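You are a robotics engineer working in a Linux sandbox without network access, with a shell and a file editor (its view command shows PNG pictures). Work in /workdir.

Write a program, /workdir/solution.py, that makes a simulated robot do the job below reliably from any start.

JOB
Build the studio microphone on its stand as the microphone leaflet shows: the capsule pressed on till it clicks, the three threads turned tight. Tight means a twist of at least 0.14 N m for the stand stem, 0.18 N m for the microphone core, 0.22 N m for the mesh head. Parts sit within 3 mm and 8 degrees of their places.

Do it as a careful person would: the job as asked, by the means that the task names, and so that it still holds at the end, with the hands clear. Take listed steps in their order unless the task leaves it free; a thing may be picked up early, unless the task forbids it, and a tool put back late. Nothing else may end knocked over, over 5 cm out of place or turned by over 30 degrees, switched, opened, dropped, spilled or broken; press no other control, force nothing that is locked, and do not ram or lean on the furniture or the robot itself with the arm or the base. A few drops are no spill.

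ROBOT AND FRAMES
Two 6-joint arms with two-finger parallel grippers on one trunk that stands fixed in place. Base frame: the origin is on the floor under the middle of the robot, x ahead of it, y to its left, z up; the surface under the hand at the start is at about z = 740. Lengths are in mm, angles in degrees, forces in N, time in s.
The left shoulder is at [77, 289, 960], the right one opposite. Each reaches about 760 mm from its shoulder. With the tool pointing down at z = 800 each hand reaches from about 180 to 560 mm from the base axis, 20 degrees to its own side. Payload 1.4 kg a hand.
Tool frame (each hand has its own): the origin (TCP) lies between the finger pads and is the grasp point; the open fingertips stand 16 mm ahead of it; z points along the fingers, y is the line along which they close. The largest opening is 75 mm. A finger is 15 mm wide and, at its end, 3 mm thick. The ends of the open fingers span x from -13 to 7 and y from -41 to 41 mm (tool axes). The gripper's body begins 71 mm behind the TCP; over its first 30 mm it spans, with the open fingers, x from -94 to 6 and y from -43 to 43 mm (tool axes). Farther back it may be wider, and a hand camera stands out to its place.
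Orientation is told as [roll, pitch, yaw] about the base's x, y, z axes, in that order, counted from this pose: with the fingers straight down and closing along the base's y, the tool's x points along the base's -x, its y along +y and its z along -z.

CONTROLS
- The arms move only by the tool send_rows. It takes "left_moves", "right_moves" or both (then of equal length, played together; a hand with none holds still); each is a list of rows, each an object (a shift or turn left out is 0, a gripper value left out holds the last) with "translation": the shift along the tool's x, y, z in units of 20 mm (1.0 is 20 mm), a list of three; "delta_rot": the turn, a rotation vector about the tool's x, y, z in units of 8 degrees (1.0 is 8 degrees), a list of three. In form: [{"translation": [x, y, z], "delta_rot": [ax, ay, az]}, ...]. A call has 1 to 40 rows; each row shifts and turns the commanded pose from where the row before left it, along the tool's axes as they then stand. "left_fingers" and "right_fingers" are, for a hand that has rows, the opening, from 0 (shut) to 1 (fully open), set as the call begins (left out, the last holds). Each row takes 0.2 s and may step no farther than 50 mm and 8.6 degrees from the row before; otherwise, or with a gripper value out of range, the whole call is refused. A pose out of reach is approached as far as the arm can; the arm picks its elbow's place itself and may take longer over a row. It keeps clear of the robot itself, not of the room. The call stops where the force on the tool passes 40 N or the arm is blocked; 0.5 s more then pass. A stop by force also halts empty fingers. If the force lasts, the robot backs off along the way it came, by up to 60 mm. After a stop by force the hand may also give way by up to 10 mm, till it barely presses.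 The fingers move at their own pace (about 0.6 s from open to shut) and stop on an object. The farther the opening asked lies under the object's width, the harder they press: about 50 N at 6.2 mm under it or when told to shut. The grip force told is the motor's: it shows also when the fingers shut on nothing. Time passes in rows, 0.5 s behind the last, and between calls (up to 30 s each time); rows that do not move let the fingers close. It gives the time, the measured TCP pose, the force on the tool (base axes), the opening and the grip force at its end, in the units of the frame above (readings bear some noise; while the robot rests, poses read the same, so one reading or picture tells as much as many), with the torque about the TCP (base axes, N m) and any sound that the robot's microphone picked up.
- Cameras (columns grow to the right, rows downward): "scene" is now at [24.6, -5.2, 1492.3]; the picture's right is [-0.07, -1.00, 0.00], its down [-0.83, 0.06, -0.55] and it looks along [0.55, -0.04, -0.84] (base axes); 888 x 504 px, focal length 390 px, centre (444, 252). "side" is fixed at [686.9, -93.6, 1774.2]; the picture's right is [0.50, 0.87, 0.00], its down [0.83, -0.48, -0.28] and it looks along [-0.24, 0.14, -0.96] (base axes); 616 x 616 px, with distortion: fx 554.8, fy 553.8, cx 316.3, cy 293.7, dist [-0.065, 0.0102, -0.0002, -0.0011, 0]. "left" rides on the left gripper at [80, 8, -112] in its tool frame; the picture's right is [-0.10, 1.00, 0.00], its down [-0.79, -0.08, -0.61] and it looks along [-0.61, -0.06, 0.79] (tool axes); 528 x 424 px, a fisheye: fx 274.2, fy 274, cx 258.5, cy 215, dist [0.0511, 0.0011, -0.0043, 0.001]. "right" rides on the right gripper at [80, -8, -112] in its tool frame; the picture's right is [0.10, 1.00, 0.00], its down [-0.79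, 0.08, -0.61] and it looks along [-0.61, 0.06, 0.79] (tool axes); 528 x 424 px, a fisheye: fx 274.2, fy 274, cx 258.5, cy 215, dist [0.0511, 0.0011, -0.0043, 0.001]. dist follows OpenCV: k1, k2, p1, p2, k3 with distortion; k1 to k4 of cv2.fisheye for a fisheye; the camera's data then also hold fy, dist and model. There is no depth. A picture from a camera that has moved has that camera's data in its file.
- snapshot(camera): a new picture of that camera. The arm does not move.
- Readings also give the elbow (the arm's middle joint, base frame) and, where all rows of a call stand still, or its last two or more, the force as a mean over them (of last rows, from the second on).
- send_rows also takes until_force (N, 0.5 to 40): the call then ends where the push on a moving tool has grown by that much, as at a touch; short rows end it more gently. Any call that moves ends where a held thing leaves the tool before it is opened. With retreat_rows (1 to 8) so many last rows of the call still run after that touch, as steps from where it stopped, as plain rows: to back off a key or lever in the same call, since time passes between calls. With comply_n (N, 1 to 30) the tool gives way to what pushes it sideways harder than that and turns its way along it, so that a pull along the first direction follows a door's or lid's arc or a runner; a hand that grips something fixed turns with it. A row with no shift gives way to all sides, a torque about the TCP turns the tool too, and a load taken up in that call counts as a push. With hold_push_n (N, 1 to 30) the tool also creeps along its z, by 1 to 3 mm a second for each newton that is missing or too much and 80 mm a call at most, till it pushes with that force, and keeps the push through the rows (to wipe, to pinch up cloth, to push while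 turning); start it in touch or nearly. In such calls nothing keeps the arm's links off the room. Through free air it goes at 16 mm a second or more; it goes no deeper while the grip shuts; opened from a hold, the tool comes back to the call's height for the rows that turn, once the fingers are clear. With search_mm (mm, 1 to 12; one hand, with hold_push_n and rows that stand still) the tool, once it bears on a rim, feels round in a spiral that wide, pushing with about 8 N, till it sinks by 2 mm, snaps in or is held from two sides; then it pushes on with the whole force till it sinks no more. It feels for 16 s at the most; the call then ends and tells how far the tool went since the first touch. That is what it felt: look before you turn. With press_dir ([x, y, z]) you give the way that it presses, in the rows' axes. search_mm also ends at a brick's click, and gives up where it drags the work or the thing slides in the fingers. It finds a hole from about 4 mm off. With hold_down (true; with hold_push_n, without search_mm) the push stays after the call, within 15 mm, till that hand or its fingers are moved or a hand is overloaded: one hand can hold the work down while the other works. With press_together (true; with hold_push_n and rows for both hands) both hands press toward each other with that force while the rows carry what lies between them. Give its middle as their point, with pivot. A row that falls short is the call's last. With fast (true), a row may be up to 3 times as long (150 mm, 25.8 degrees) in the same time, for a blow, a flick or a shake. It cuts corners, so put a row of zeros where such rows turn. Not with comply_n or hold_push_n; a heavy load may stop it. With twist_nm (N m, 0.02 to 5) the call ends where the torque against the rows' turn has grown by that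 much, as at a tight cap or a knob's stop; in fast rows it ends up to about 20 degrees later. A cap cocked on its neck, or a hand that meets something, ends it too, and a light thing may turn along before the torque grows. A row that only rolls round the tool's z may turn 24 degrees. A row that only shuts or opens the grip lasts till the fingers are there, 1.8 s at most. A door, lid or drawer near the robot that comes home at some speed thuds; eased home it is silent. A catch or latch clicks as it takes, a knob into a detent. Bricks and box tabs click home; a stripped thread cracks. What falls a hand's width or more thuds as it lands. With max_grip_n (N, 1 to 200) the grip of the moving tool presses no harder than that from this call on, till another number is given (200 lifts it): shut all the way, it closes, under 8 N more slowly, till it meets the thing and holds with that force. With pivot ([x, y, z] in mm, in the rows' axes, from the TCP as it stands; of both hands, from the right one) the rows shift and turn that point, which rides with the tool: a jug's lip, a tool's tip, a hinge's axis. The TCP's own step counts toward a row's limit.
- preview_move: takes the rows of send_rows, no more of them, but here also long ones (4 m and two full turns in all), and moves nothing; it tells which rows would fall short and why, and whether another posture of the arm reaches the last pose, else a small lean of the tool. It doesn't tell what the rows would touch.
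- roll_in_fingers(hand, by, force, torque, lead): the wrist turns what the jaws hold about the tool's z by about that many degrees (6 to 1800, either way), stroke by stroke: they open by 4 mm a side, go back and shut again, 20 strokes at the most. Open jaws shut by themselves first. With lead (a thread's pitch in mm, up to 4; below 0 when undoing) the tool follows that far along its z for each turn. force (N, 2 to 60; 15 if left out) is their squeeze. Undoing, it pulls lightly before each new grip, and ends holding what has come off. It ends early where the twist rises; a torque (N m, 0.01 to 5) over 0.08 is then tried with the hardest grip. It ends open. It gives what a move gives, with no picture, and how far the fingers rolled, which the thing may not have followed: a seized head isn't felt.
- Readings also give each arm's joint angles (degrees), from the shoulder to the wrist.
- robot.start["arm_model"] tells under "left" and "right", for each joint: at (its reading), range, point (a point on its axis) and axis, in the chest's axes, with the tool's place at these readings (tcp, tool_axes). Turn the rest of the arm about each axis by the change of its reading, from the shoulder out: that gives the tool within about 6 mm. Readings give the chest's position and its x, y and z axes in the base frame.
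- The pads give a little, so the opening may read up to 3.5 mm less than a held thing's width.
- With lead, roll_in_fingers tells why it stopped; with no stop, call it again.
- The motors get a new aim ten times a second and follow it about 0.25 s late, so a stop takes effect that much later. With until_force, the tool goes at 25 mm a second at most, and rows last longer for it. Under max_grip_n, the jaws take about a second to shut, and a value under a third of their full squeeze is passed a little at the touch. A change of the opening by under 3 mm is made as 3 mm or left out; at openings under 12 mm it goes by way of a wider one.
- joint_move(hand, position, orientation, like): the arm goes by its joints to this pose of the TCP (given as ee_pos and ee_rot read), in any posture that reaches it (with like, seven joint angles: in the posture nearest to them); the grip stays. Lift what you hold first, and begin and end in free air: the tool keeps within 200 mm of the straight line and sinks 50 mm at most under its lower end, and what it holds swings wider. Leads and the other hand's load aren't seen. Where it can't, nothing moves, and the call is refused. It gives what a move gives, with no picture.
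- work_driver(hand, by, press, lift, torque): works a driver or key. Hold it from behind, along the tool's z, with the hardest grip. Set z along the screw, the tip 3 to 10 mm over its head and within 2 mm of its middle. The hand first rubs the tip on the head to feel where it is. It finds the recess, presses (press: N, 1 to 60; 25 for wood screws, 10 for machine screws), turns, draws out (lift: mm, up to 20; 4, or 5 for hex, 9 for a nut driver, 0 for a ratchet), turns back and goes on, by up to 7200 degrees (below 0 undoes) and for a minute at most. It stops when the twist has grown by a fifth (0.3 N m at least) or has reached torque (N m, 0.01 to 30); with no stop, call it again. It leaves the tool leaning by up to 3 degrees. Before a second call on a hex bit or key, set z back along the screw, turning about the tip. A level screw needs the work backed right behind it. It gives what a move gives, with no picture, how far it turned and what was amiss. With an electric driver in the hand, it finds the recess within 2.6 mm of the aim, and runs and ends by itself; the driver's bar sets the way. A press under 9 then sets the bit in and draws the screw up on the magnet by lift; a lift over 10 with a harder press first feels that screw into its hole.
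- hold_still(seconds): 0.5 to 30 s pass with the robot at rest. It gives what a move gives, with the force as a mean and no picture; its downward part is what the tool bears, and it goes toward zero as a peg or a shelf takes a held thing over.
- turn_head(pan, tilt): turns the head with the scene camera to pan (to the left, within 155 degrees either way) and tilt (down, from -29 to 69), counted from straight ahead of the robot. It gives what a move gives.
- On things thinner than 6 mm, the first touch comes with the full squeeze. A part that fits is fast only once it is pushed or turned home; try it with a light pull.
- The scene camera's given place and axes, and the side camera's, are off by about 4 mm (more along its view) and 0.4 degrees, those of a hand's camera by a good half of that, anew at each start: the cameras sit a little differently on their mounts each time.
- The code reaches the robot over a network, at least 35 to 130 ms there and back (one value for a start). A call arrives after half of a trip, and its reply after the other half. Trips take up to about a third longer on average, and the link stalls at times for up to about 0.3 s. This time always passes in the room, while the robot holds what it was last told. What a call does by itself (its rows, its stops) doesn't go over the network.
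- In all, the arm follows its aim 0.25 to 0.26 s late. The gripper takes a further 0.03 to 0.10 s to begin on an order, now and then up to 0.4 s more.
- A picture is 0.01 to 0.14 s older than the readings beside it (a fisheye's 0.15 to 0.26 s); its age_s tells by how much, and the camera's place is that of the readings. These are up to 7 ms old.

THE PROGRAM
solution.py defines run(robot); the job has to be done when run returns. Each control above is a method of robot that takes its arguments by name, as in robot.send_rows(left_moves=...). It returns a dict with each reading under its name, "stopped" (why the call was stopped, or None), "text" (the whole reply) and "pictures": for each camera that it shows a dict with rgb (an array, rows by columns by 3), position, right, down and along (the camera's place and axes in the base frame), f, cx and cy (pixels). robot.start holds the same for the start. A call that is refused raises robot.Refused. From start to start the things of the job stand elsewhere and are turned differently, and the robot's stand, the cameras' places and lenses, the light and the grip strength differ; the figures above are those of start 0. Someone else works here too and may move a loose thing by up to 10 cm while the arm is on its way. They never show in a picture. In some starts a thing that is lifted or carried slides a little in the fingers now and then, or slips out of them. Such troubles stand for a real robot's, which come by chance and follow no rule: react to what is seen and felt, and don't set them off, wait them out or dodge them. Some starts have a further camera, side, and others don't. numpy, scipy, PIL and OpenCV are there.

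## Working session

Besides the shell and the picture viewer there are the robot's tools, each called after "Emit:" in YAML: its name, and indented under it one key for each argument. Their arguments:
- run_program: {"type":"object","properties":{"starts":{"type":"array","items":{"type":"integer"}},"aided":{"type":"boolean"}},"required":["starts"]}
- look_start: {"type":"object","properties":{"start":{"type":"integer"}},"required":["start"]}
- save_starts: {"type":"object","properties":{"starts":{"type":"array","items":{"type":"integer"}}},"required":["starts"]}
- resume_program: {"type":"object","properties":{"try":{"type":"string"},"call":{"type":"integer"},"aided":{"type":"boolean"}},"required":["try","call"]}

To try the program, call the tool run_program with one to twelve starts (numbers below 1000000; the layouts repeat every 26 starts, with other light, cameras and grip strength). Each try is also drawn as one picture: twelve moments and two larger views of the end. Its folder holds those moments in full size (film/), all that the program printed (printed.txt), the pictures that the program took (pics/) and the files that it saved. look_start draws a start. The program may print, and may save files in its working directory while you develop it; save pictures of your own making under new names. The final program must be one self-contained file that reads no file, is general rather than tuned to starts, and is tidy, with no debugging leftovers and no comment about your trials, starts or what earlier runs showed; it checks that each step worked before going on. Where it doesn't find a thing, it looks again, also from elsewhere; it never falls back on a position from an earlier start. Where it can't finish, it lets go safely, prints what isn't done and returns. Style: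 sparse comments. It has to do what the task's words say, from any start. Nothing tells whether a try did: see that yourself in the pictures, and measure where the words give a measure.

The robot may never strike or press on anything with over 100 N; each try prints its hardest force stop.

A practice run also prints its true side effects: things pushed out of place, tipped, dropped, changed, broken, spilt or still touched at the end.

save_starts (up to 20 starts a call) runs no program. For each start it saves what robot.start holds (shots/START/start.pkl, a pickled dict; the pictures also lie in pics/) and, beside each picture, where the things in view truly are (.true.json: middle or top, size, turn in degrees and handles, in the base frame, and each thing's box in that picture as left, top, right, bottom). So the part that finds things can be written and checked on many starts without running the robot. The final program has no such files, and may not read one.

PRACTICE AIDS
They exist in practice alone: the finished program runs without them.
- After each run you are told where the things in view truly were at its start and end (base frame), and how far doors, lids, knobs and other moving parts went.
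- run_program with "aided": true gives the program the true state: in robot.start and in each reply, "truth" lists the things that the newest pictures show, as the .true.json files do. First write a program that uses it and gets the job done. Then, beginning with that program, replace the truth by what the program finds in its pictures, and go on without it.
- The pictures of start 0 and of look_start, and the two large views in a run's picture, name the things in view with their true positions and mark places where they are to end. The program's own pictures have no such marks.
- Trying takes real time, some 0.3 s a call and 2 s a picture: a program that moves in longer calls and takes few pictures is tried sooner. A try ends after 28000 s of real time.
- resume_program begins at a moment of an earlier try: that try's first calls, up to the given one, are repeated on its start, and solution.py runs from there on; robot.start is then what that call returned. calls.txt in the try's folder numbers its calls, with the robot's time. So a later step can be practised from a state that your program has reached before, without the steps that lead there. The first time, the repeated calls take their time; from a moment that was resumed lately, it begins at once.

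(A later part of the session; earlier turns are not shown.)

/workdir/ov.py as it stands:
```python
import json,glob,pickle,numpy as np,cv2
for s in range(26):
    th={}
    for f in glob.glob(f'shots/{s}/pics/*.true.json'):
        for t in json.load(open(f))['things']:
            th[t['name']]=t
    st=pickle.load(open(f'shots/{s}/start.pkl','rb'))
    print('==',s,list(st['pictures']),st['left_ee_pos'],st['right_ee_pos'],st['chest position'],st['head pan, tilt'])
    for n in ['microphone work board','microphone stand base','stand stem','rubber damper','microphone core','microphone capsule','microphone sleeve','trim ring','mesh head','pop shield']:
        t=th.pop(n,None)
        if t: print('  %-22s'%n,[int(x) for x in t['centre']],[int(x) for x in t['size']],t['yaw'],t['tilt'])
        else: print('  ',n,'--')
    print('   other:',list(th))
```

View /workdir/pics/ov0.png

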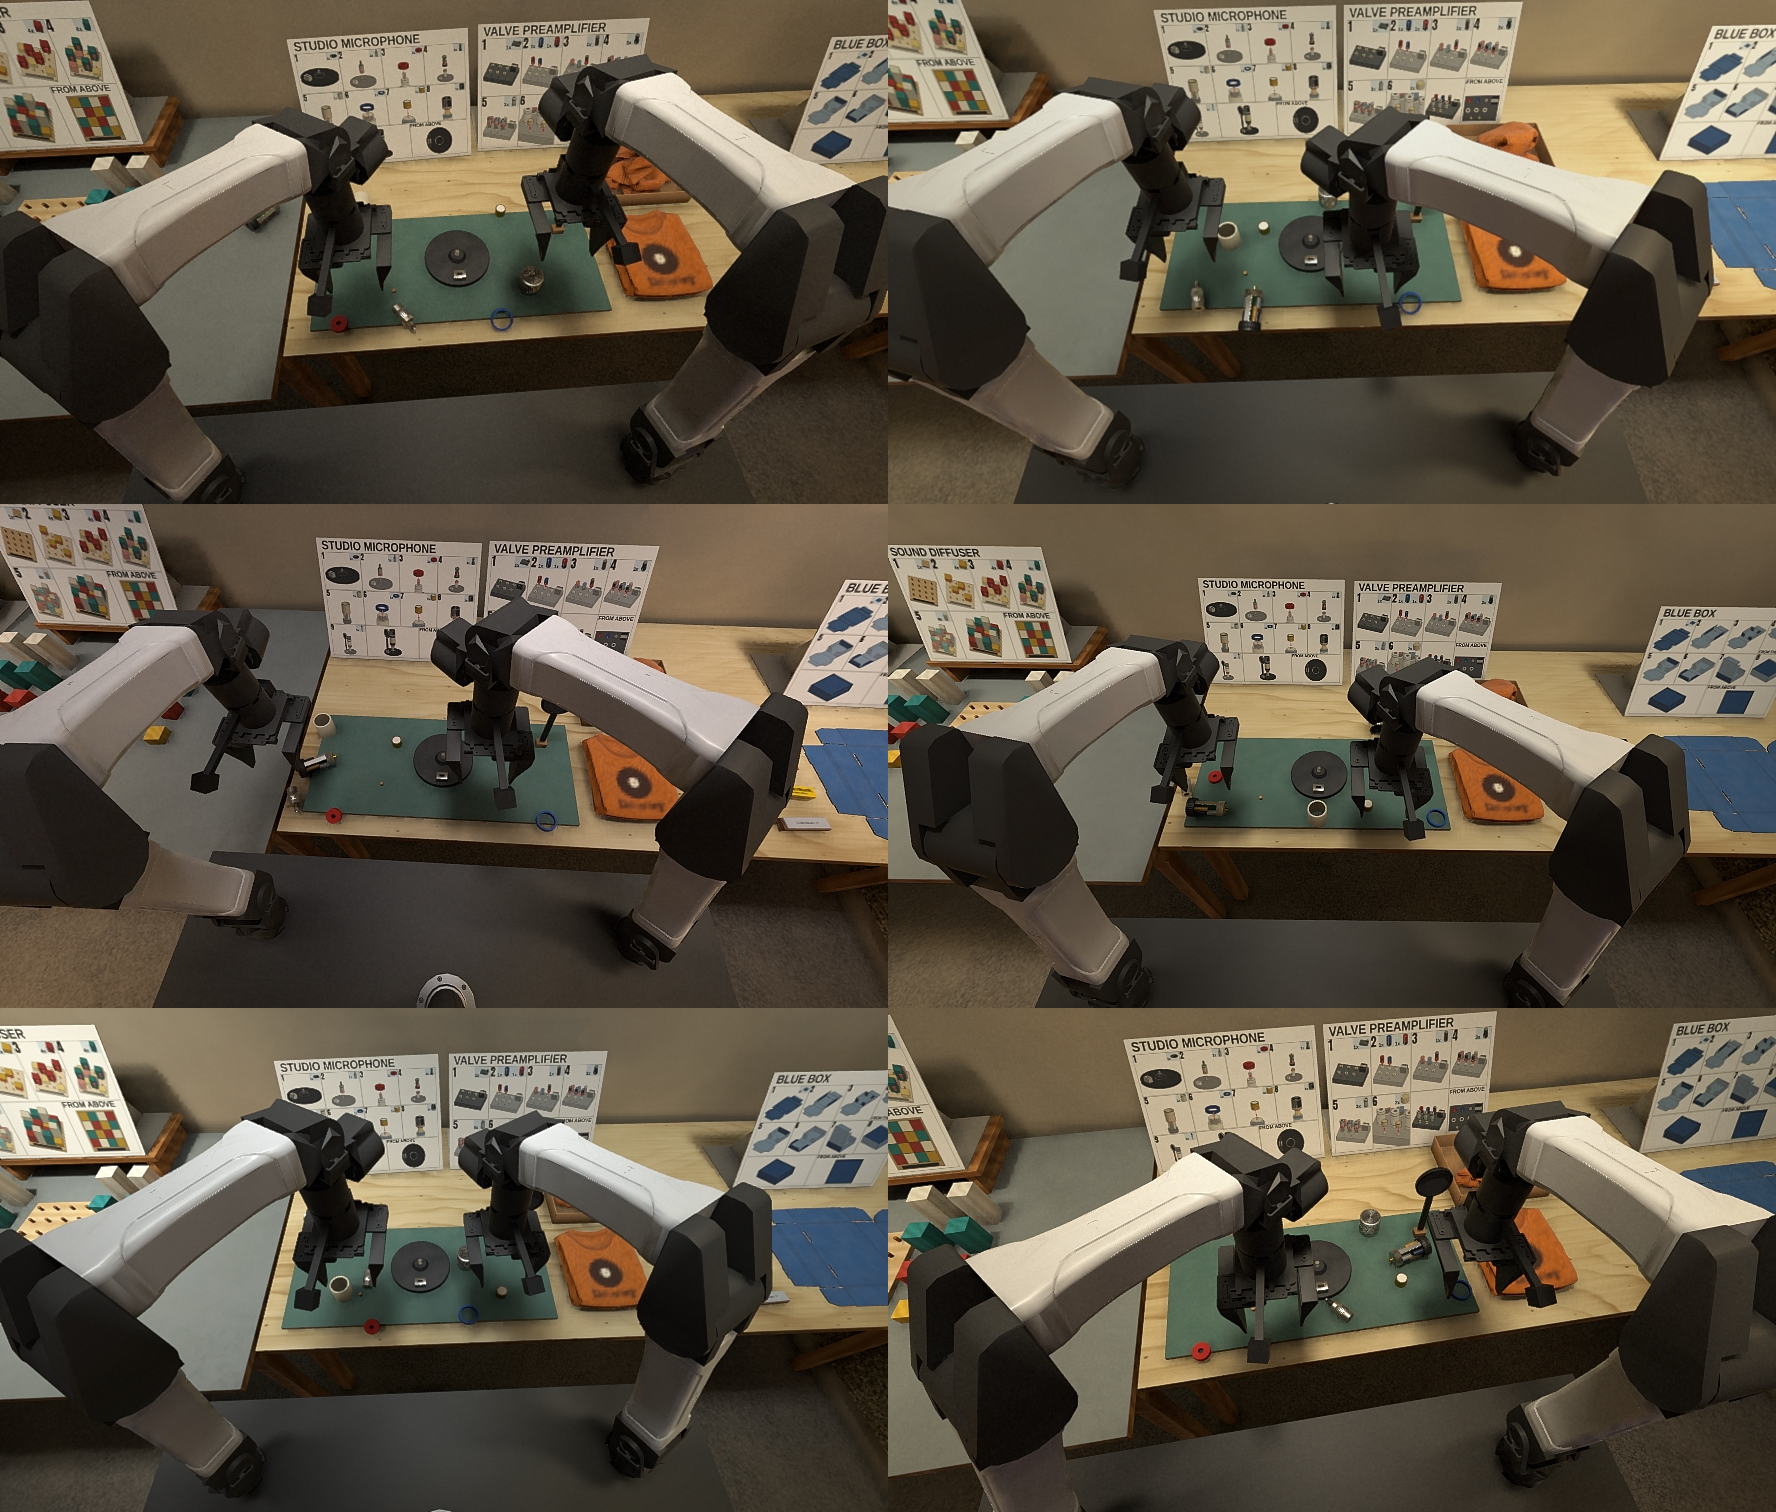

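```bash
cd /workdir && python3 ov.py | tail -n +169
```

```text
== 14 ['scene', 'right', 'left', 'side'] [293.3, 416.1, 970.7] [300.7, -254.6, 1025.2] [0.1, 0.1, 960.1] [-24.0, 49.5]
  microphone work board  [520, -120, 754] [620, 270, 28] -90.0 0
  microphone stand base  [530, -120, 768] [144, 144, 33] -90.0 0
  stand stem             [390, 116, 764] [24, 24, 62] -3.0 90
  rubber damper          [633, 55, 757] [34, 34, 10] 4.0 0
  microphone core        [402, -49, 772] [44, 44, 91] 97.0 94
  microphone capsule     [530, -270, 762] [25, 25, 20] 106.0 0
  microphone sleeve      [461, 91, 776] [44, 44, 48] -133.0 0
  trim ring              [430, -332, 756] [46, 46, 9] -172.0 0
  mesh head              [691, -313, 763] [45, 45, 46] 75.0 0
  pop shield             [592, -360, 852] [74, 8, 200] -90.0 1
   other: ['yellow block', 'red block']
== 15 ['scene', 'right', 'left', 'side'] [346.5, 189.8, 970.7] [278.5, -437.6, 968.0] [-0.2, 0.1, 960.1] [1.0, 63.7]
  microphone work board  [470, 80, 754] [620, 270, 28] -90.0 0
  microphone stand base  [480, 80, 768] [144, 144, 33] -90.0 0
  stand stem             [460, 219, 764] [24, 24, 62] 60.0 90
  rubber damper          [341, 101, 757] [34, 34, 10] -59.0 0
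  microphone core        [320, 311, 766] [44, 44, 91] -171.0 105
  microphone capsule     [589, -65, 762] [25, 25, 20] -99.0 0
  microphone sleeve      [644, 248, 761] [44, 44, 48] -84.0 90
  trim ring              [329, -87, 754] [46, 46, 9] -101.0 26
  mesh head              [473, -93, 775] [45, 45, 46] 126.0 0
  pop shield             [542, -160, 852] [74, 8, 200] -90.0 1
   other: ['folded orange t-shirt', 'earplug case']
== 16 ['scene', 'right', 'left', 'side'] [315.3, 107.3, 971.0] [340.5, -198.8, 970.3] [0.1, 0.0, 959.9] [-5.7, 61.4]
  microphone work board  [420, -70, 754] [620, 270, 28] -90.0 0
  microphone stand base  [430, -70, 768] [144, 144, 33] -90.0 0
  stand stem             [299, -256, 764] [24, 24, 62] -80.0 90
  rubber damper          [371, 248, 753] [34, 34, 10] -43.0 32
  microphone core        [270, -107, 767] [44, 44, 91] 117.0 81
  microphone capsule     [554, -123, 762] [25, 25, 20] 34.0 0
  microphone sleeve      [520, 129, 776] [44, 44, 48] -134.0 0
  trim ring              [288, 14, 756] [46, 46, 9] 139.0 0
  mesh head              [433, -255, 775] [45, 45, 46] 167.0 0
  pop shield             [492, -310, 852] [74, 8, 200] -90.0 1
   other: ['folded orange t-shirt']
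== 17 ['scene', 'right', 'left', 'side'] [323.9, 225.9, 970.4] [265.5, -65.6, 1007.5] [-0.0, 0.1, 959.8] [-17.2, 61.5]
  microphone work board  [470, 30, 754] [620, 270, 28] -90.0 0
  microphone stand base  [480, 30, 768] [144, 144, 33] -90.0 0
  stand stem             [505, 318, 764] [24, 24, 62] -56.0 90
  rubber damper          [337, 129, 757] [34, 34, 10] -19.0 0
  microphone core        [585, 208, 770] [44, 44, 91] -114.0 90
  microphone capsule     [594, -5, 762] [25, 25, 20] 142.0 0
  microphone sleeve      [410, 299, 776] [44, 44, 48] 144.0 0
  trim ring              [367, -218, 756] [46, 46, 9] 33.0 0
  mesh head              [596, 80, 775] [45, 45, 46] -56.0 0
  pop shield             [542, -210, 852] [74, 8, 200] -90.0 1
   other: []
== 18 ['scene', 'right', 'left', 'side'] [267.0, 460.2, 968.3] [260.5, -469.0, 970.1] [-0.0, -0.2, 960.1] [-19.5, 48.1]
   microphone work board --
   microphone stand base --
  stand stem             [506, 216, 764] [24, 24, 62] -93.0 90
  rubber damper          [568, 246, 757] [34, 34, 10] -63.0 0
  microphone core        [425, 180, 772] [44, 44, 91] -168.0 94
  microphone capsule     [540, -213, 762] [25, 25, 20] 155.0 0
  microphone sleeve      [419, 103, 776] [44, 44, 48] 34.0 0
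  trim ring              [502, -291, 756] [46, 46, 9] 42.0 0
  mesh head              [679, -26, 763] [45, 45, 46] 5.0 0
  pop shield             [592, -260, 852] [74, 8, 200] -90.0 1
   other: ['folded orange t-shirt', 'earplug case', 'yellow block']
== 19 ['scene', 'right', 'left', 'side'] [274.8, 444.0, 1011.4] [247.5, -478.5, 990.8] [0.2, -0.1, 960.1] [0.6, 59.4]
   microphone work board --
   microphone stand base --
  stand stem             [450, 142, 764] [24, 24, 62] 90.0 90
  rubber damper          [478, 218, 757] [34, 34, 10] -146.0 0
  microphone core        [533, 122, 772] [44, 44, 91] -60.0 94
  microphone capsule     [562, -237, 762] [25, 25, 20] 15.0 0
  microphone sleeve      [677, 163, 776] [44, 44, 48] -26.0 0
  trim ring              [440, -260, 756] [46, 46, 9] 136.0 0
  mesh head              [693, -56, 775] [45, 45, 46] 80.0 0
  pop shield             [642, -310, 852] [74, 8, 200] -90.0 1
   other: ['folded orange t-shirt']
== 20 ['scene', 'right', 'left', 'side'] [294.5, 407.7, 969.1] [330.5, -290.5, 970.3] [0.1, 0.1, 960.1] [-27.5, 48.0]
  microphone work board  [520, -120, 754] [620, 270, 28] -90.0 0
  microphone stand base  [530, -120, 768] [144, 144, 33] -90.0 0
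  stand stem             [445, 192, 764] [24, 24, 62] 59.0 64
  rubber damper          [487, 38, 757] [34, 34, 10] 179.0 0
  microphone core        [383, -142, 770] [44, 44, 91] 178.0 79
  microphone capsule     [481, -305, 762] [25, 25, 20] -33.0 0
  microphone sleeve      [407, 49, 776] [44, 44, 48] -44.0 0
  trim ring              [386, -397, 756] [46, 46, 9] -26.0 0
  mesh head              [675, -244, 769] [45, 45, 46] -72.0 20
  pop shield             [592, -360, 852] [74, 8, 200] -90.0 1
   other: ['folded orange t-shirt', 'yellow block']
== 21 ['scene', 'right', 'left', 'side'] [316.7, 103.0, 971.0] [345.4, -191.4, 970.2] [-0.1, -0.1, 960.0] [1.9, 57.2]
  microphone work board  [520, -70, 754] [620, 270, 28] -90.0 0
  microphone stand base  [530, -70, 768] [144, 144, 33] -90.0 0
  stand stem             [447, 232, 764] [24, 24, 62] -97.0 90
  rubber damper          [401, -98, 757] [34, 34, 10] -85.0 0
  microphone core        [409, 16, 772] [44, 44, 91] -22.0 94
  microphone capsule     [679, -259, 752] [25, 25, 20] 93.0 90
  microphone sleeve      [529, 215, 776] [44, 44, 48] -176.0 0
  trim ring              [415, -270, 756] [46, 46, 9] 116.0 0
  mesh head              [477, -189, 775] [45, 45, 46] 114.0 0
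  pop shield             [592, -310, 852] [74, 8, 200] -90.0 1
   other: ['folded orange t-shirt']
== 22 ['scene', 'right', 'left', 'side'] [265.2, 63.4, 971.2] [351.7, -271.6, 970.8] [-0.1, -0.1, 960.1] [-6.9, 58.3]
  microphone work board  [470, -70, 754] [620, 270, 28] -90.0 0
  microphone stand base  [480, -70, 768] [144, 144, 33] -90.0 0
  stand stem             [344, -111, 764] [24, 24, 62] -48.0 90
  rubber damper          [412, 244, 755] [34, 34, 10] 64.0 45
  microphone core        [508, 264, 766] [44, 44, 91] 30.0 105
  microphone capsule     [480, -190, 762] [25, 25, 20] 60.0 0
  microphone sleeve      [410, 81, 776] [44, 44, 48] -123.0 0
  trim ring              [380, -335, 756] [46, 46, 9] -124.0 0
  mesh head              [641, -99, 763] [45, 45, 46] 112.0 0
  pop shield             [542, -310, 852] [74, 8, 200] -90.0 1
   other: ['folded orange t-shirt']
== 23 ['scene', 'right', 'left', 'side'] [326.0, 223.0, 991.3] [278.0, -436.5, 989.7] [0.0, 0.0, 959.9] [0.2, 57.8]
  microphone work board  [470, 30, 754] [620, 270, 28] -90.0 0
  microphone stand base  [480, 30, 768] [144, 144, 33] -90.0 0
  stand stem             [407, 374, 752] [24, 24, 62] 109.0 90
  rubber damper          [324, 252, 752] [34, 34, 10] 159.0 27
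  microphone core        [362, 110, 772] [44, 44, 91] 80.0 93
  microphone capsule     [592, -167, 762] [25, 25, 20] -27.0 0
  microphone sleeve      [534, 315, 776] [44, 44, 48] 167.0 0
  trim ring              [446, -198, 756] [46, 46, 9] -94.0 0
  mesh head              [596, -101, 775] [45, 45, 46] -120.0 0
  pop shield             [542, -210, 852] [74, 8, 200] -90.0 1
   other: ['folded orange t-shirt', 'earplug case']
== 24 ['scene', 'right', 'left', 'side'] [343.3, 195.9, 970.4] [315.2, -111.1, 992.9] [0.1, 0.1, 960.1] [-6.9, 57.3]
  microphone work board  [470, -20, 754] [620, 270, 28] -90.0 0
  microphone stand base  [480, -20, 768] [144, 144, 33] -90.0 0
  stand stem             [599, 167, 764] [24, 24, 62] -42.0 90
  rubber damper          [524, 232, 757] [34, 34, 10] -106.0 0
  microphone core        [449, 142, 772] [44, 44, 91] 11.0 94
  microphone capsule     [596, -79, 762] [25, 25, 20] -60.0 0
  microphone sleeve      [336, 50, 776] [44, 44, 48] 146.0 0
  trim ring              [328, -39, 754] [46, 46, 9] 14.0 25
  mesh head              [437, -142, 775] [45, 45, 46] -168.0 0
  pop shield             [542, -260, 852] [74, 8, 200] -90.0 1
   other: ['folded orange t-shirt']
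== 25 ['scene', 'right', 'left', 'side'] [354.1, 270.7, 970.0] [295.0, -406.7, 996.4] [0.1, 0.2, 960.1] [15.5, 54.2]
  microphone work board  [420, 30, 754] [620, 270, 28] -90.0 0
  microphone stand base  [430, 30, 768] [144, 144, 33] -90.0 0
  stand stem             [387, 320, 764] [24, 24, 62] -16.0 90
  rubber damper          [290, 226, 757] [34, 34, 10] -67.0 0
  microphone core        [503, 325, 771] [44, 44, 91] 32.0 94
  microphone capsule     [575, -10, 750] [25, 25, 20] -56.0 0
  microphone sleeve      [602, 243, 761] [44, 44, 48] -94.0 90
  trim ring              [278, -54, 754] [46, 46, 9] 60.0 25
  mesh head              [521, -121, 775] [45, 45, 46] 50.0 0
  pop shield             [492, -210, 852] [74, 8, 200] -90.0 1
   other: ['folded orange t-shirt', 'earplug case', 'orange t-shirt', 'card tray']
```

```bash
cd /workdir && cat > solution.py <<'E'
import numpy as np, pickle, os, sys
from scipy.spatial.transform import Rotation as Rot
R0=np.diag([-1.,1,-1])
def rotm(rpy): return Rot.from_euler('xyz',rpy,degrees=True).as_matrix()@R0
def rpy(R): return Rot.from_matrix(R@R0.T).as_euler('xyz',degrees=True)
def run(robot):
    print(os.getcwd(), os.listdir('.'), sys.version)
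    print([m for m in dir(robot) if not m.startswith('_')])
    r=robot.joint_move(hand='right',position=[280,-450,1000],orientation=[0,0,0])
    print(r['text']); print(r.keys())
    r=robot.joint_move(hand='left',position=[280,450,1000],orientation=[0,0,0])
    print(r['text'])
    r=robot.turn_head(pan=0,tilt=45)
    print(r['text'], r['pictures'].keys())
    r=robot.snapshot(camera='scene')
    print(r['text'], r.keys())
    for p,o in (([700,60,900],[0,-45,0]),([740,60,900],[0,-45,0]),([740,120,900],[0,-45,0]),([740,0,900],[0,-45,0])):
        try:
            r=robot.joint_move(hand='left',position=p,orientation=o)
            print(r['text'])
            r=robot.snapshot(camera='left')
        except robot.Refused as e: print('ref',e)
    r=robot.send_rows(left_moves=[{'translation':[0,0,-1]}]*2)
    print(r['text'], r.keys(), r['pictures'].keys())
E
cat shots/0/pics/000_scene.true.json | head -c 600
```

```text
{"time_s": 0.0, "things": [{"name": "rubber damper", "centre": [342.0, 180.0, 757.0], "size": [34.0, 34.0, 10.0], "yaw": 69.0, "tilt": 0, "foot_top_z": [752.0, 762.0], "box": [330, 315, 348, 333]}, {"name": "microphone sleeve", "centre": [645.0, 147.0, 762.0], "size": [44.0, 44.0, 48.0], "yaw": 88.0, "tilt": 90, "foot_top_z": [732.0, 792.0], "box": [354, 191, 371, 204]}, {"name": "trim ring", "centre": [329.0, -147.0, 754.0], "size": [46.0, 46.0, 9.0], "yaw": -128.0, "tilt": 27, "foot_top_z": [736.0, 773.0], "box": [490, 308, 513, 331]}, {"name": "pop shield", "centre": [542.0, -310.0, 852.0],
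```

Emit:
run_program:
  starts: [0]
  aided: true

```text
start 0: the program ran to its end; ended at 6 s after 9 calls; force stops 0; side effects: none; picture: runs/003_start0/film.png
truly, at the start (base frame, mm): rubber damper middle [342.0, 180.0, 757.0], turned 69.0 degrees; microphone sleeve middle [645.0, 147.0, 762.0], turned 88.0 degrees; trim ring middle [329.0, -147.0, 754.0], turned -128.0 degrees; pop shield middle [542.0, -310.0, 852.0], turned -90.0 degrees; stand stem middle [342.0, 46.0, 764.0], turned -54.0 degrees; microphone core middle [639.0, 381.0, 760.0], turned 52.0 degrees; microphone capsule middle [602.0, -185.0, 762.0], turned 67.0 degrees; mesh head middle [401.0, -216.0, 775.0], turned 12.0 degrees; microphone stand base middle [480.0, -70.0, 768.0], turned -90.0 degrees; microphone work board middle [470.0, -70.0, 754.0], turned -90.0 degrees; folded orange t-shirt middle [463.0, -510.0, 771.0], turned -89.0 degrees; folded orange t-shirt middle [473.0, -506.0, 750.0], turned -91.0 degrees
truly, at the end (base frame, mm): rubber damper middle [342.0, 180.0, 757.0], turned 69.0 degrees; microphone sleeve middle [645.0, 147.0, 762.0], turned 88.0 degrees; trim ring middle [329.0, -147.0, 754.0], turned -128.0 degrees; pop shield middle [542.0, -310.0, 852.0], turned -90.0 degrees; stand stem middle [342.0, 46.0, 764.0], turned -54.0 degrees; microphone core middle [639.0, 381.0, 760.0], turned 52.0 degrees; microphone capsule middle [602.0, -185.0, 762.0], turned 67.0 degrees; mesh head middle [401.0, -216.0, 775.0], turned 12.0 degrees; folded orange t-shirt middle [463.0, -510.0, 771.0], turned -89.0 degrees; folded orange t-shirt middle [473.0, -506.0, 750.0], turned -91.0 degrees; yellow block middle [515.0, 658.0, 752.0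], turned -86.0 degrees
xes: [[1.0, 0.0001, 0.0], [-0.0001, 1.0, 0.0], [0.0, 0.0, 1.0]]
head pan, tilt: [-4.2, 56.9]
time: 4.1
left_ee_pos: [282.0, 452.6, 999.4]
left_ee_rot: [0.5, 0.2, -0.1]
left_wrist_force: [1.5, -0.5, -0.2]
left_moment: [0.07, -0.01, 0.02]
left_gripper_width: 74.9
left_gripper_force: 0.1
left_joint angles: [-29.5, 7.5, 0.0, 92.2, 80.3, 90.5, -29.6]
left_elbow: [108.0, 327.0, 1221.9]
right_ee_pos: [283.1, -450.7, 999.5]
right_ee_rot: [-0.2, -0.3, 0.0]
right_wrist_force: [2.1, -0.1, 0.3]
right_moment: [-0.03, -0.01, -0.01]
right_gripper_width: 74.9
right_gripper_force: 0.0
right_joint angles: [-29.4, 7.3, 0.0, 92.4, 80.0, 90.0, -29.5]
right_elbow: [107.0, -325.9, 1222.0]
chest position: [0.0, 0.2, 960.1]
chest axes: [[1.0, 0.0, 0.0], [0.0, 1.0, 0.0], [0.0, 0.0, 1.0]]
head pan, tilt: [-0.1, 45.1] dict_keys([])
taken dict_keys(['stopped', 'text', 'taken', 'truth', 'pictures'])
ref it found no way there; nothing moved
ref it found no way there; nothing moved
ref it found no way there; nothing moved
ref it found no way there; nothing moved
time: 5.8
left_ee_pos: [278.8, 450.3, 1032.2]
left_ee_rot: [0.6, 0.1, -0.2]
left_wrist_force: [-4.1, -1.0, -2.2]
left_moment: [0.01, -0.05, -0.03]
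left_gripper_width: 74.9
left_gripper_force: 0.0
left_joint angles: [-29.4, 7.6, 0.0, 84.5, 87.7, 90.6, -29.6]
left_elbow: [108.0, 327.0, 1221.9]
left hand out of reach, approached as far as the arm can: row 2 (row 2: joint 4 at its end (1 is at the shoulder); short by 8.0 mm and 0.0 degrees)
right_ee_pos: [282.8, -451.0, 999.4]
right_ee_rot: [-0.2, -0.3, 0.0]
right_wrist_force: [1.0, -0.3, 1.0]
right_moment: [-0.02, -0.01, -0.02]
right_gripper_width: 74.9
right_gripper_force: 0.1
right_joint angles: [-29.5, 7.3, 0.0, 92.4, 80.0, 90.0, -29.5]
right_elbow: [107.0, -325.9, 1222.0]
left joints allow a turn about the tool's z of: [90.0, -160.0]
chest position: [0.0, 0.2, 960.1]
chest axes: [[1.0, 0.0, 0.0], [0.0, 1.0, 0.0], [0.0, 0.0, 1.0]]
head pan, tilt: [-0.1, 45.1] dict_keys(['stopped', 'text', 'time', 'left_ee_pos', 'left_ee_rot', 'left_wrist_force', 'left_moment', 'left_gripper_width', 'left_gripper_force', 'left_joint angles', 'left_elbow', 'left hand out of reach, approached as far as the arm can', 'right_ee_pos', 'right_ee_rot', 'right_wrist_force', 'right_moment', 'right_gripper_width', 'right_gripper_force', 'right_joint angles', 'right_elbow', "left joints allow a turn about the tool's z of", 'chest position', 'chest axes', 'head pan, tilt', 'truth', 'pictures']) dict_keys([])
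```

```bash
cd /workdir && ls -R runs | head -50; head -12 runs/003_start0/printed.txt; cat runs/003_start0/calls.txt
```

```text
runs:
003_start0

runs/003_start0:
calls.txt
film
film.png
pics
printed.txt
solution.py

runs/003_start0/film:
00_0s.png
01_0s.png
02_0s.png
03_4s.png
04_4s.png
05_4s.png
06_4s.png
07_4s.png
08_4s.png
09_6s.png
10_6s.png
11_6s.png

runs/003_start0/pics:
000_left.json
000_left.png
000_right.json
000_right.png
000_scene.json
000_scene.png
000_side.json
000_side.png
004_scene.json
004_scene.png
/workdir/runs/003_start0 ['.link', 'solution.py', 'printed.txt', 'pics'] 3.13.15 (main, Aug  5 2026, 12:25:43) [GCC 15.3.0]
['Refused', 'start']
time: 1.3
left_ee_pos: [314.1, 110.7, 970.8]
left_ee_rot: [-0.2, 0.1, -0.3]
left_wrist_force: [0.0, 0.2, -0.3]
left_moment: [-0.03, 0.01, 0.0]
left_gripper_width: 74.9
left_gripper_force: 0.0
left_joint angles: [32.4, 17.8, 0.0, 86.0, 76.1, 89.8, 32.1]
left_elbow: [145.0, 246.0, 1211.0]
right_ee_pos: [283.6, -450.2, 999.6]
1 1.3 s joint_move
2 2.9 s joint_move
3 4.1 s turn_head
4 4.3 s snapshot
5 5.8 s send_rows
```

View /workdir/runs/003_start0/film.png

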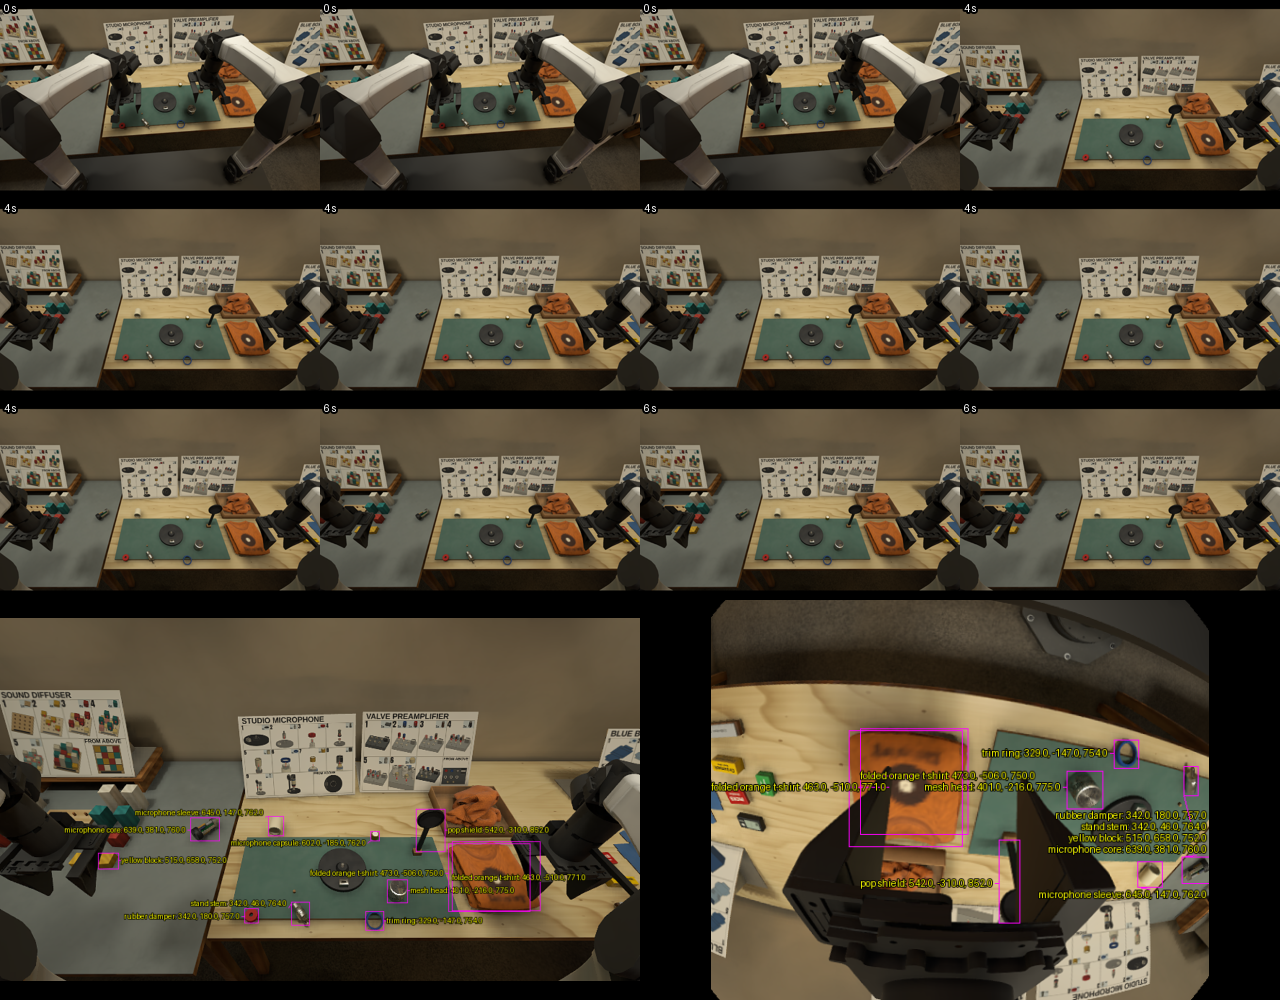

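```bash
cd /workdir && cat > kin.py <<'E'
import numpy as np, pickle
from scipy.spatial.transform import Rotation as Rot
R0=np.diag([-1.,1,-1])
def rotm(rpy): return Rot.from_euler('xyz',rpy,degrees=True).as_matrix()@R0
def rpy(R): return Rot.from_matrix(R@R0.T).as_euler('xyz',degrees=True)
def axrot(a,t):
    a=np.asarray(a,float); K=np.array([[0,-a[2],a[1]],[a[2],0,-a[0]],[-a[1],a[0],0]])
    return np.eye(3)+np.sin(t)*K+(1-np.cos(t))*K@K
class Kin:
    def __init__(s,start,hand):
        m=start['arm_model'][hand]; k=[0,1,3,4,5,6]
        s.at=np.array(m['at'])[k]; s.rng=np.array(m['range'])[k]
        c=np.array(start['chest position'])
        s.pt=np.array(m['point'])[k]+c; s.ax=np.array(m['axis'])[k]; s.ax/=np.linalg.norm(s.ax,axis=1)[:,None]
        s.tcp=np.array(m['tcp'])+c; s.R=np.array(m['tool_axes']).T
    def fk(s,q,jac=False):
        R=np.eye(3); t=np.zeros(3); P=[];A=[]
        for i in range(6):
            P.append(R@s.pt[i]+t); A.append(R@s.ax[i])
            r=axrot(s.ax[i],np.radians(q[i]-s.at[i]))
            t=R@(s.pt[i]-r@s.pt[i])+t; R=R@r
        p=R@s.tcp+t
        if jac: return p,R@s.R,np.array(P),np.array(A)
        return p,R@s.R
    def ik(s,p,R,q0=None):
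        q=np.array(s.at if q0 is None else q0,float)
        for it in range(100):
            pp,RR,P,A=s.fk(q,True)
            e=np.r_[p-pp,200*Rot.from_matrix(R@RR.T).as_rotvec()]
            if np.linalg.norm(e)<.05: break
            J=np.vstack([np.cross(A,pp-P).T,200*A.T])
            d=np.degrees(J.T@np.linalg.solve(J@J.T+100*np.eye(6),e))
            q=np.clip(q+d*min(1,20/np.abs(d).max()),s.rng[:,0],s.rng[:,1])
        return q,np.linalg.norm(e)
if __name__=='__main__':
    st=pickle.load(open('shots/0/start.pkl','rb'))
    np.set_printoptions(precision=2,suppress=True)
    for h in('left','right'):
        k=Kin(st,h)
        for q in([0,0,90,90,90,0],[0,0,90,0,90,0],[0,90,2,0,90,0],[10,0,90,90,90,0],[0,10,90,90,90,0],[0,0,100,90,90,0],[0,0,90,90,100,0],[0,0,90,90,90,10]):
            p,R,P,A=k.fk(q,True); print(h,q,p,rpy(R)); 
            if q==[0,0,90,90,90,0]: print(P,A)
    k=Kin(st,'right')
    print('max radial reach from J1 (TCP), by height and forward pitch')
    for z in (755,780,820,860,900,940,980):
        row=[]
        for pit in (0,10,20,30,45,60,75,90):
            ok=[];q=None
            for x in range(150,900,10):
                q,e=k.ik(np.array([60+x,-300,z]),rotm([0,-pit,0]),q)
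                if e<.5: ok.append(x)
            row.append((min(ok),max(ok)) if ok else None)
        print(z,row)
E
python3 kin.py
```

```text
left [0, 0, 90, 90, 90, 0] [ 281.01  300.22 1043.83] [-0. -0. -0.]
[[  60.    300.2   919.2 ]
 [  80.    300.2   960.1 ]
 [  80.04  300.17 1224.09]
 [ 325.01  300.24 1284.09]
 [ 364.51  300.2  1210.15]
 [ 325.02  300.21 1174.79]] [[ 0.  0. -1.]
 [ 0.  1.  0.]
 [ 0.  1.  0.]
 [ 0.  1.  0.]
 [ 1. -0.  0.]
 [-0.  0.  1.]]
left [0, 0, 90, 0, 90, 0] [ 565.27  300.21 1240.09] [ 143.34  -89.99 -143.34]
left [0, 90, 2, 0, 90, 0] [829.49 300.21 959.11] [  0.09 -88.    -0.09]
left [10, 0, 90, 90, 90, 0] [ 277.65  261.84 1043.83] [ -0.  -0. -10.]
left [0, 10, 90, 90, 90, 0] [ 292.49  300.22 1007.65] [-0. 10. -0.]
left [0, 0, 100, 90, 90, 0] [ 246.65  300.22 1011.67] [-0. 10. -0.]
left [0, 0, 90, 90, 100, 0] [ 281.01  329.1  1046.35] [10. -0. -0.]
left [0, 0, 90, 90, 90, 10] [ 281.68  292.57 1043.83] [-0. -0. 10.]
right [0, 0, 90, 90, 90, 0] [ 280.99 -299.78 1043.77] [-0.    0.    0.01]
[[  60.   -299.8   919.2 ]
 [  79.99 -299.73  960.1 ]
 [  80.04 -299.81 1224.11]
 [ 325.01 -299.75 1284.05]
 [ 364.5  -299.82 1210.09]
 [ 324.96 -299.82 1174.75]] [[ 0.  0.  1.]
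 [-0.  1.  0.]
 [-0.  1.  0.]
 [-0.  1. -0.]
 [-1. -0.  0.]
 [-0. -0. -1.]]
right [0, 0, 90, 0, 90, 0] [ 565.28 -299.76 1240.03] [-54.07 -90.    54.08]
right [0, 90, 2, 0, 90, 0] [ 829.51 -299.74  959.02] [ -0.08 -88.     0.08]
right [10, 0, 90, 90, 90, 0] [ 277.63 -261.4  1043.77] [-0.    0.   10.01]
right [0, 10, 90, 90, 90, 0] [ 292.46 -299.78 1007.6 ] [ 0.   10.    0.01]
right [0, 0, 100, 90, 90, 0] [ 246.62 -299.78 1011.62] [ 0.   10.    0.01]
right [0, 0, 90, 90, 100, 0] [ 280.99 -328.66 1046.29] [-10.     0.     0.01]
right [0, 0, 90, 90, 90, 10] [ 281.66 -292.14 1043.77] [-0.    0.   -9.99]
max radial reach from J1 (TCP), by height and forward pitch
755 [(150, 490), (150, 530), (150, 570), (190, 610), (250, 670), (320, 720), (460, 740), (580, 750)]
780 [(150, 480), (150, 530), (150, 570), (180, 610), (250, 670), (290, 720), (440, 750), (570, 750)]
820 [(150, 480), (150, 520), (150, 560), (150, 610), (220, 670), (290, 720), (400, 750), (550, 760)]
860 [(150, 470), (150, 510), (150, 550), (150, 600), (150, 660), (270, 710), (330, 750), (520, 770)]
900 [(150, 450), (150, 500), (150, 540), (150, 590), (150, 650), (180, 710), (320, 750), None]
940 [(150, 420), (150, 480), (150, 520), (150, 570), (150, 640), (160, 700), (220, 750), None]
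980 [(150, 380), (150, 450), (150, 500), (150, 550), (150, 620), (150, 690), (210, 740), None]
```

```bash
cd /workdir && cat > solution.py <<'E'
import numpy as np, pickle, os, sys
sys.path.insert(0,'/workdir')
from kin import *
def run(robot):
    r=robot.joint_move(hand='right',position=[280,-450,1000],orientation=[0,0,0])
    def look(p,o,h='left'):
        try:
            r=robot.joint_move(hand=h,position=list(p),orientation=list(o))
            print(p,o,r[h+'_ee_pos'],r[h+'_ee_rot'],r[h+'_joint angles'])
            r=robot.hold_still(seconds=.5)
            r=robot.snapshot(camera=h)
        except robot.Refused as e: print('ref',p,e)
    look([600,120,980],[0,-45,0])
    for y in (220,120,20):
        look([730,y,960],[0,-50,0])
    for y in (20,120,220):
        look([720,y,880],[0,-50,0])
E
python3 - <<'E'
import sys; sys.path.insert(0,'/workdir')
import json,numpy as np
c=json.load(open('/workdir/runs/003_start0/pics/004_scene.json')); print(c)
def ray(u,v): return np.array(c['along'])+np.array(c['right'])*(u-c['cx'])/c['f']+np.array(c['down'])*(v-c['cy'])/c['f']
for u,v in ((242,797),(354,795)):
    u=u*888/640; v=(v-618)*888/640
    d=ray(u,v); p=np.array(c['position']); print(p+d*(740-p[2])/d[2])
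E
```

```text
{'position': [36.1, -0.1, 1507.9], 'right': [-0.0018, -1.0, 0.0], 'down': [-0.7088, 0.0013, -0.7054], 'along': [0.7054, -0.0013, -0.7088], 'f': 389.8, 'cx': 444.0, 'cy': 252.0, 'age_s': 0.031}
[815.25976649 302.07706756 740.        ]
[ 825.63923075 -134.85229914  740.        ]
```

Emit:
run_program:
  starts: [0]

```text
start 0: the program ran to its end; ended at 7 s after 12 calls; force stops 0; side effects: none; picture: runs/004_start0/film.png
truly, at the start (base frame, mm): rubber damper middle [342.0, 180.0, 757.0], turned 69.0 degrees; microphone sleeve middle [645.0, 147.0, 762.0], turned 88.0 degrees; trim ring middle [329.0, -147.0, 754.0], turned -128.0 degrees; pop shield middle [542.0, -310.0, 852.0], turned -90.0 degrees; stand stem middle [342.0, 46.0, 764.0], turned -54.0 degrees; microphone core middle [639.0, 381.0, 760.0], turned 52.0 degrees; microphone capsule middle [602.0, -185.0, 762.0], turned 67.0 degrees; mesh head middle [401.0, -216.0, 775.0], turned 12.0 degrees; microphone stand base middle [480.0, -70.0, 768.0], turned -90.0 degrees; microphone work board middle [470.0, -70.0, 754.0], turned -90.0 degrees; folded orange t-shirt middle [463.0, -510.0, 771.0], turned -89.0 degrees; folded orange t-shirt middle [473.0, -506.0, 750.0], turned -91.0 degrees
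truly, at the end (base frame, mm): rubber damper middle [342.0, 180.0, 757.0], turned 69.0 degrees; microphone sleeve middle [645.0, 147.0, 762.0], turned 88.0 degrees; trim ring middle [329.0, -147.0, 754.0], turned -128.0 degrees; pop shield middle [542.0, -310.0, 852.0], turned -90.0 degrees; stand stem middle [342.0, 46.0, 764.0], turned -54.0 degrees; microphone core middle [639.0, 381.0, 760.0], turned 52.0 degrees; microphone capsule middle [602.0, -185.0, 762.0], turned 67.0 degrees; mesh head middle [401.0, -216.0, 775.0], turned 12.0 degrees; microphone leaflet middle [900.0, 74.0, 873.0], turned -87.0 degrees; folded orange t-shirt middle [463.0, -510.0, 771.0], turned -89.0 degrees; folded orange t-shirt middle [473.0, -506.0, 750.0], turned -91.0 degrees; microphone stand base middle [480.0, -70.0, 768.0], turned -90.0 degrees; microphone work board middle [470.0, -70.0, 754.0], turned -90.0 degrees; white block middle [749.0, 658.0, 790.0], turned -93.0 degrees; teal block middle [671.0, 658.0, 777.0], turned -87.0 degrees
[600, 120, 980] [0, -45, 0] [596.7, 118.2, 980.6] [-0.4, -44.6, -0.1] [21.8, 38.4, 0.0, 61.3, 37.6, 104.7, 15.8]
ref [730, 220, 960] it found no way there; nothing moved
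ref [730, 120, 960] it found no way there; nothing moved
ref [730, 20, 960] it found no way there; nothing moved
ref [720, 20, 880] it found no way there; nothing moved
ref [720, 120, 880] it found no way there; nothing moved
[720, 220, 880] [0, -50, 0] [716.7, 224.6, 876.0] [0.5, -49.1, 0.2] [7.9, 64.2, 0.0, 41.5, 25.6, 96.6, 5.3]
```

```bash
cd /workdir && ls runs/004_start0/pics; python3 -c "
import cv2,numpy as np,glob
f=sorted(glob.glob('runs/004_start0/pics/*left.png'))[1:]
cv2.imwrite('pics/a.png',np.hstack([cv2.resize(cv2.imread(x)[::-1,::-1],None,fx=1.7,fy=1.7,interpolation=cv2.INTER_CUBIC) for x in f]))"
```

```text
000_left.json
000_left.png
000_right.json
000_right.png
000_scene.json
000_scene.png
000_side.json
000_side.png
004_left.json
004_left.png
013_left.json
013_left.png
```

View /workdir/pics/a.png

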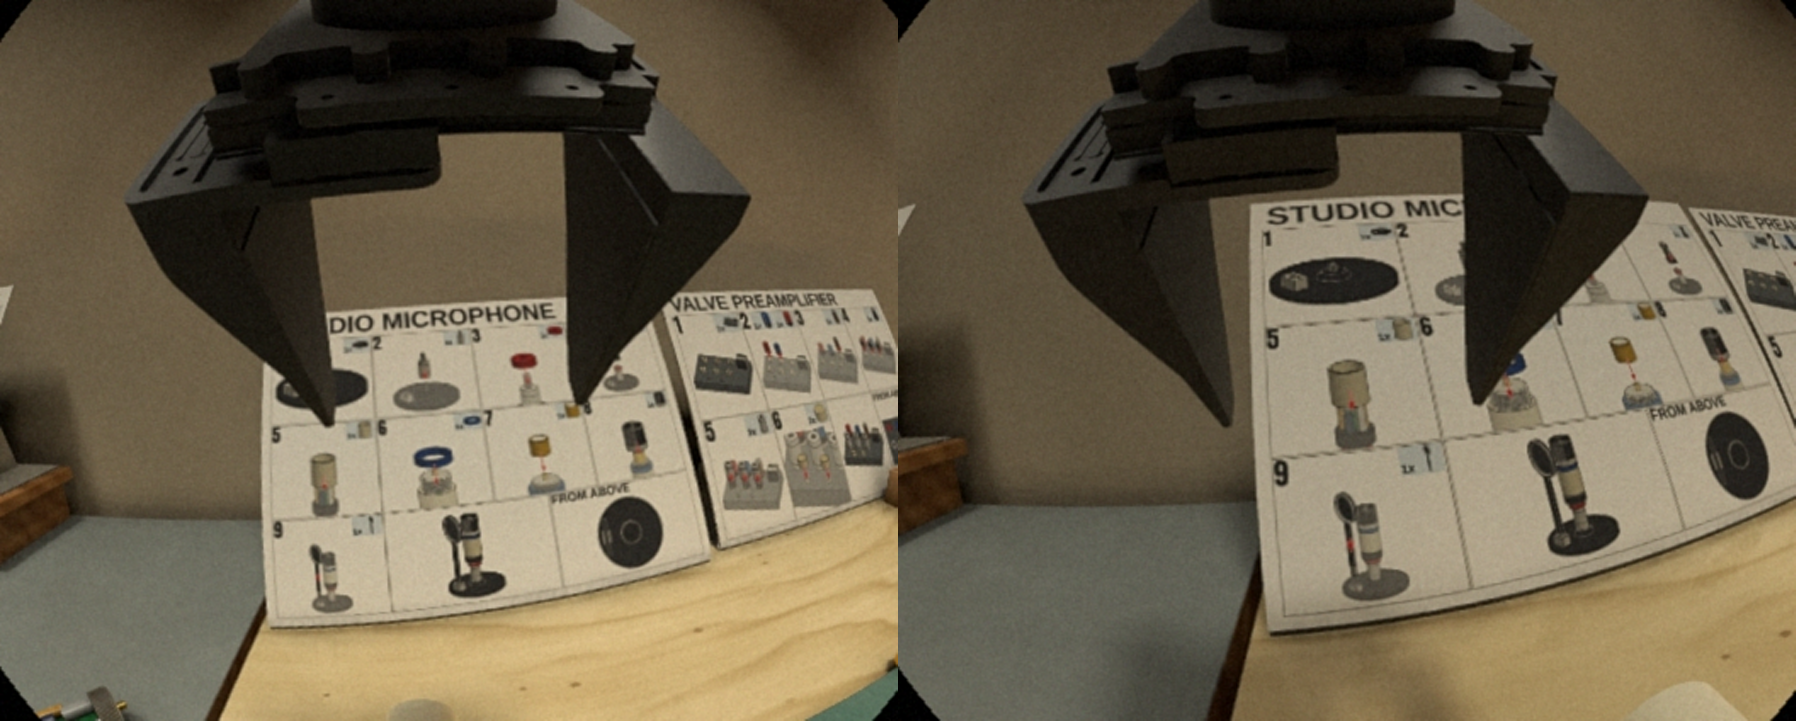

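```bash
cd /workdir && cat > solution.py <<'E'
import numpy as np, pickle, os, sys
sys.path.insert(0,'/workdir')
from kin import *
def run(robot):
    K={h:Kin(robot.start,h) for h in('left','right')}
    def look(p,o,h='left',snap=True):
        q,e=K[h].ik(np.array(p,float),rotm(o))
        if e>.5: print('unreach',p,o,q,e); return
        try:
            r=robot.joint_move(hand=h,position=list(p),orientation=list(o))
            print(p,o,r[h+'_ee_pos'],r[h+'_ee_rot'],r[h+'_joint angles'])
            if snap: r=robot.snapshot(camera=h)
        except robot.Refused as e: print('ref',p,e)
    look([280,-450,1000],[0,0,0],'right',False)
    look([600,220,980],[0,-45,0],snap=False)
    for y in (300,200,100):
        look([760,y,1010],[0,-70,0])
    for y in (100,200,300):
        look([760,y,930],[0,-70,0])
    for y in (300,200,100):
        look([750,y,850],[0,-70,0])
    look([600,220,980],[0,-45,0],snap=False)
    look([400,30,860],[0,-30,-30])
    look([400,30,830],[0,-50,-35])
    look([430,30,830],[0,-20,-35])
    look([400,325,860],[0,0,0])
    look([400,325,815],[0,0,0])
    look([400,325,815],[0,-30,0])
    look([309,363,800],[0,0,0])
    look([309,363,800],[0,0,70])
    look([472,147,810],[0,-20,-20])
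    look([502,330,830],[0,-20,0])
    look([300,450,1000],[0,0,0],snap=False)
    look([400,-200,950],[0,-20,0],'right')
    look([440,-210,830],[0,-30,0],'right')
    look([440,-210,930],[0,-60,0],'right')
    look([440,-129,930],[0,-30,0],'right',False)
    look([490,-129,830],[0,-30,20],'right')
E
```

```text
(no output)
```

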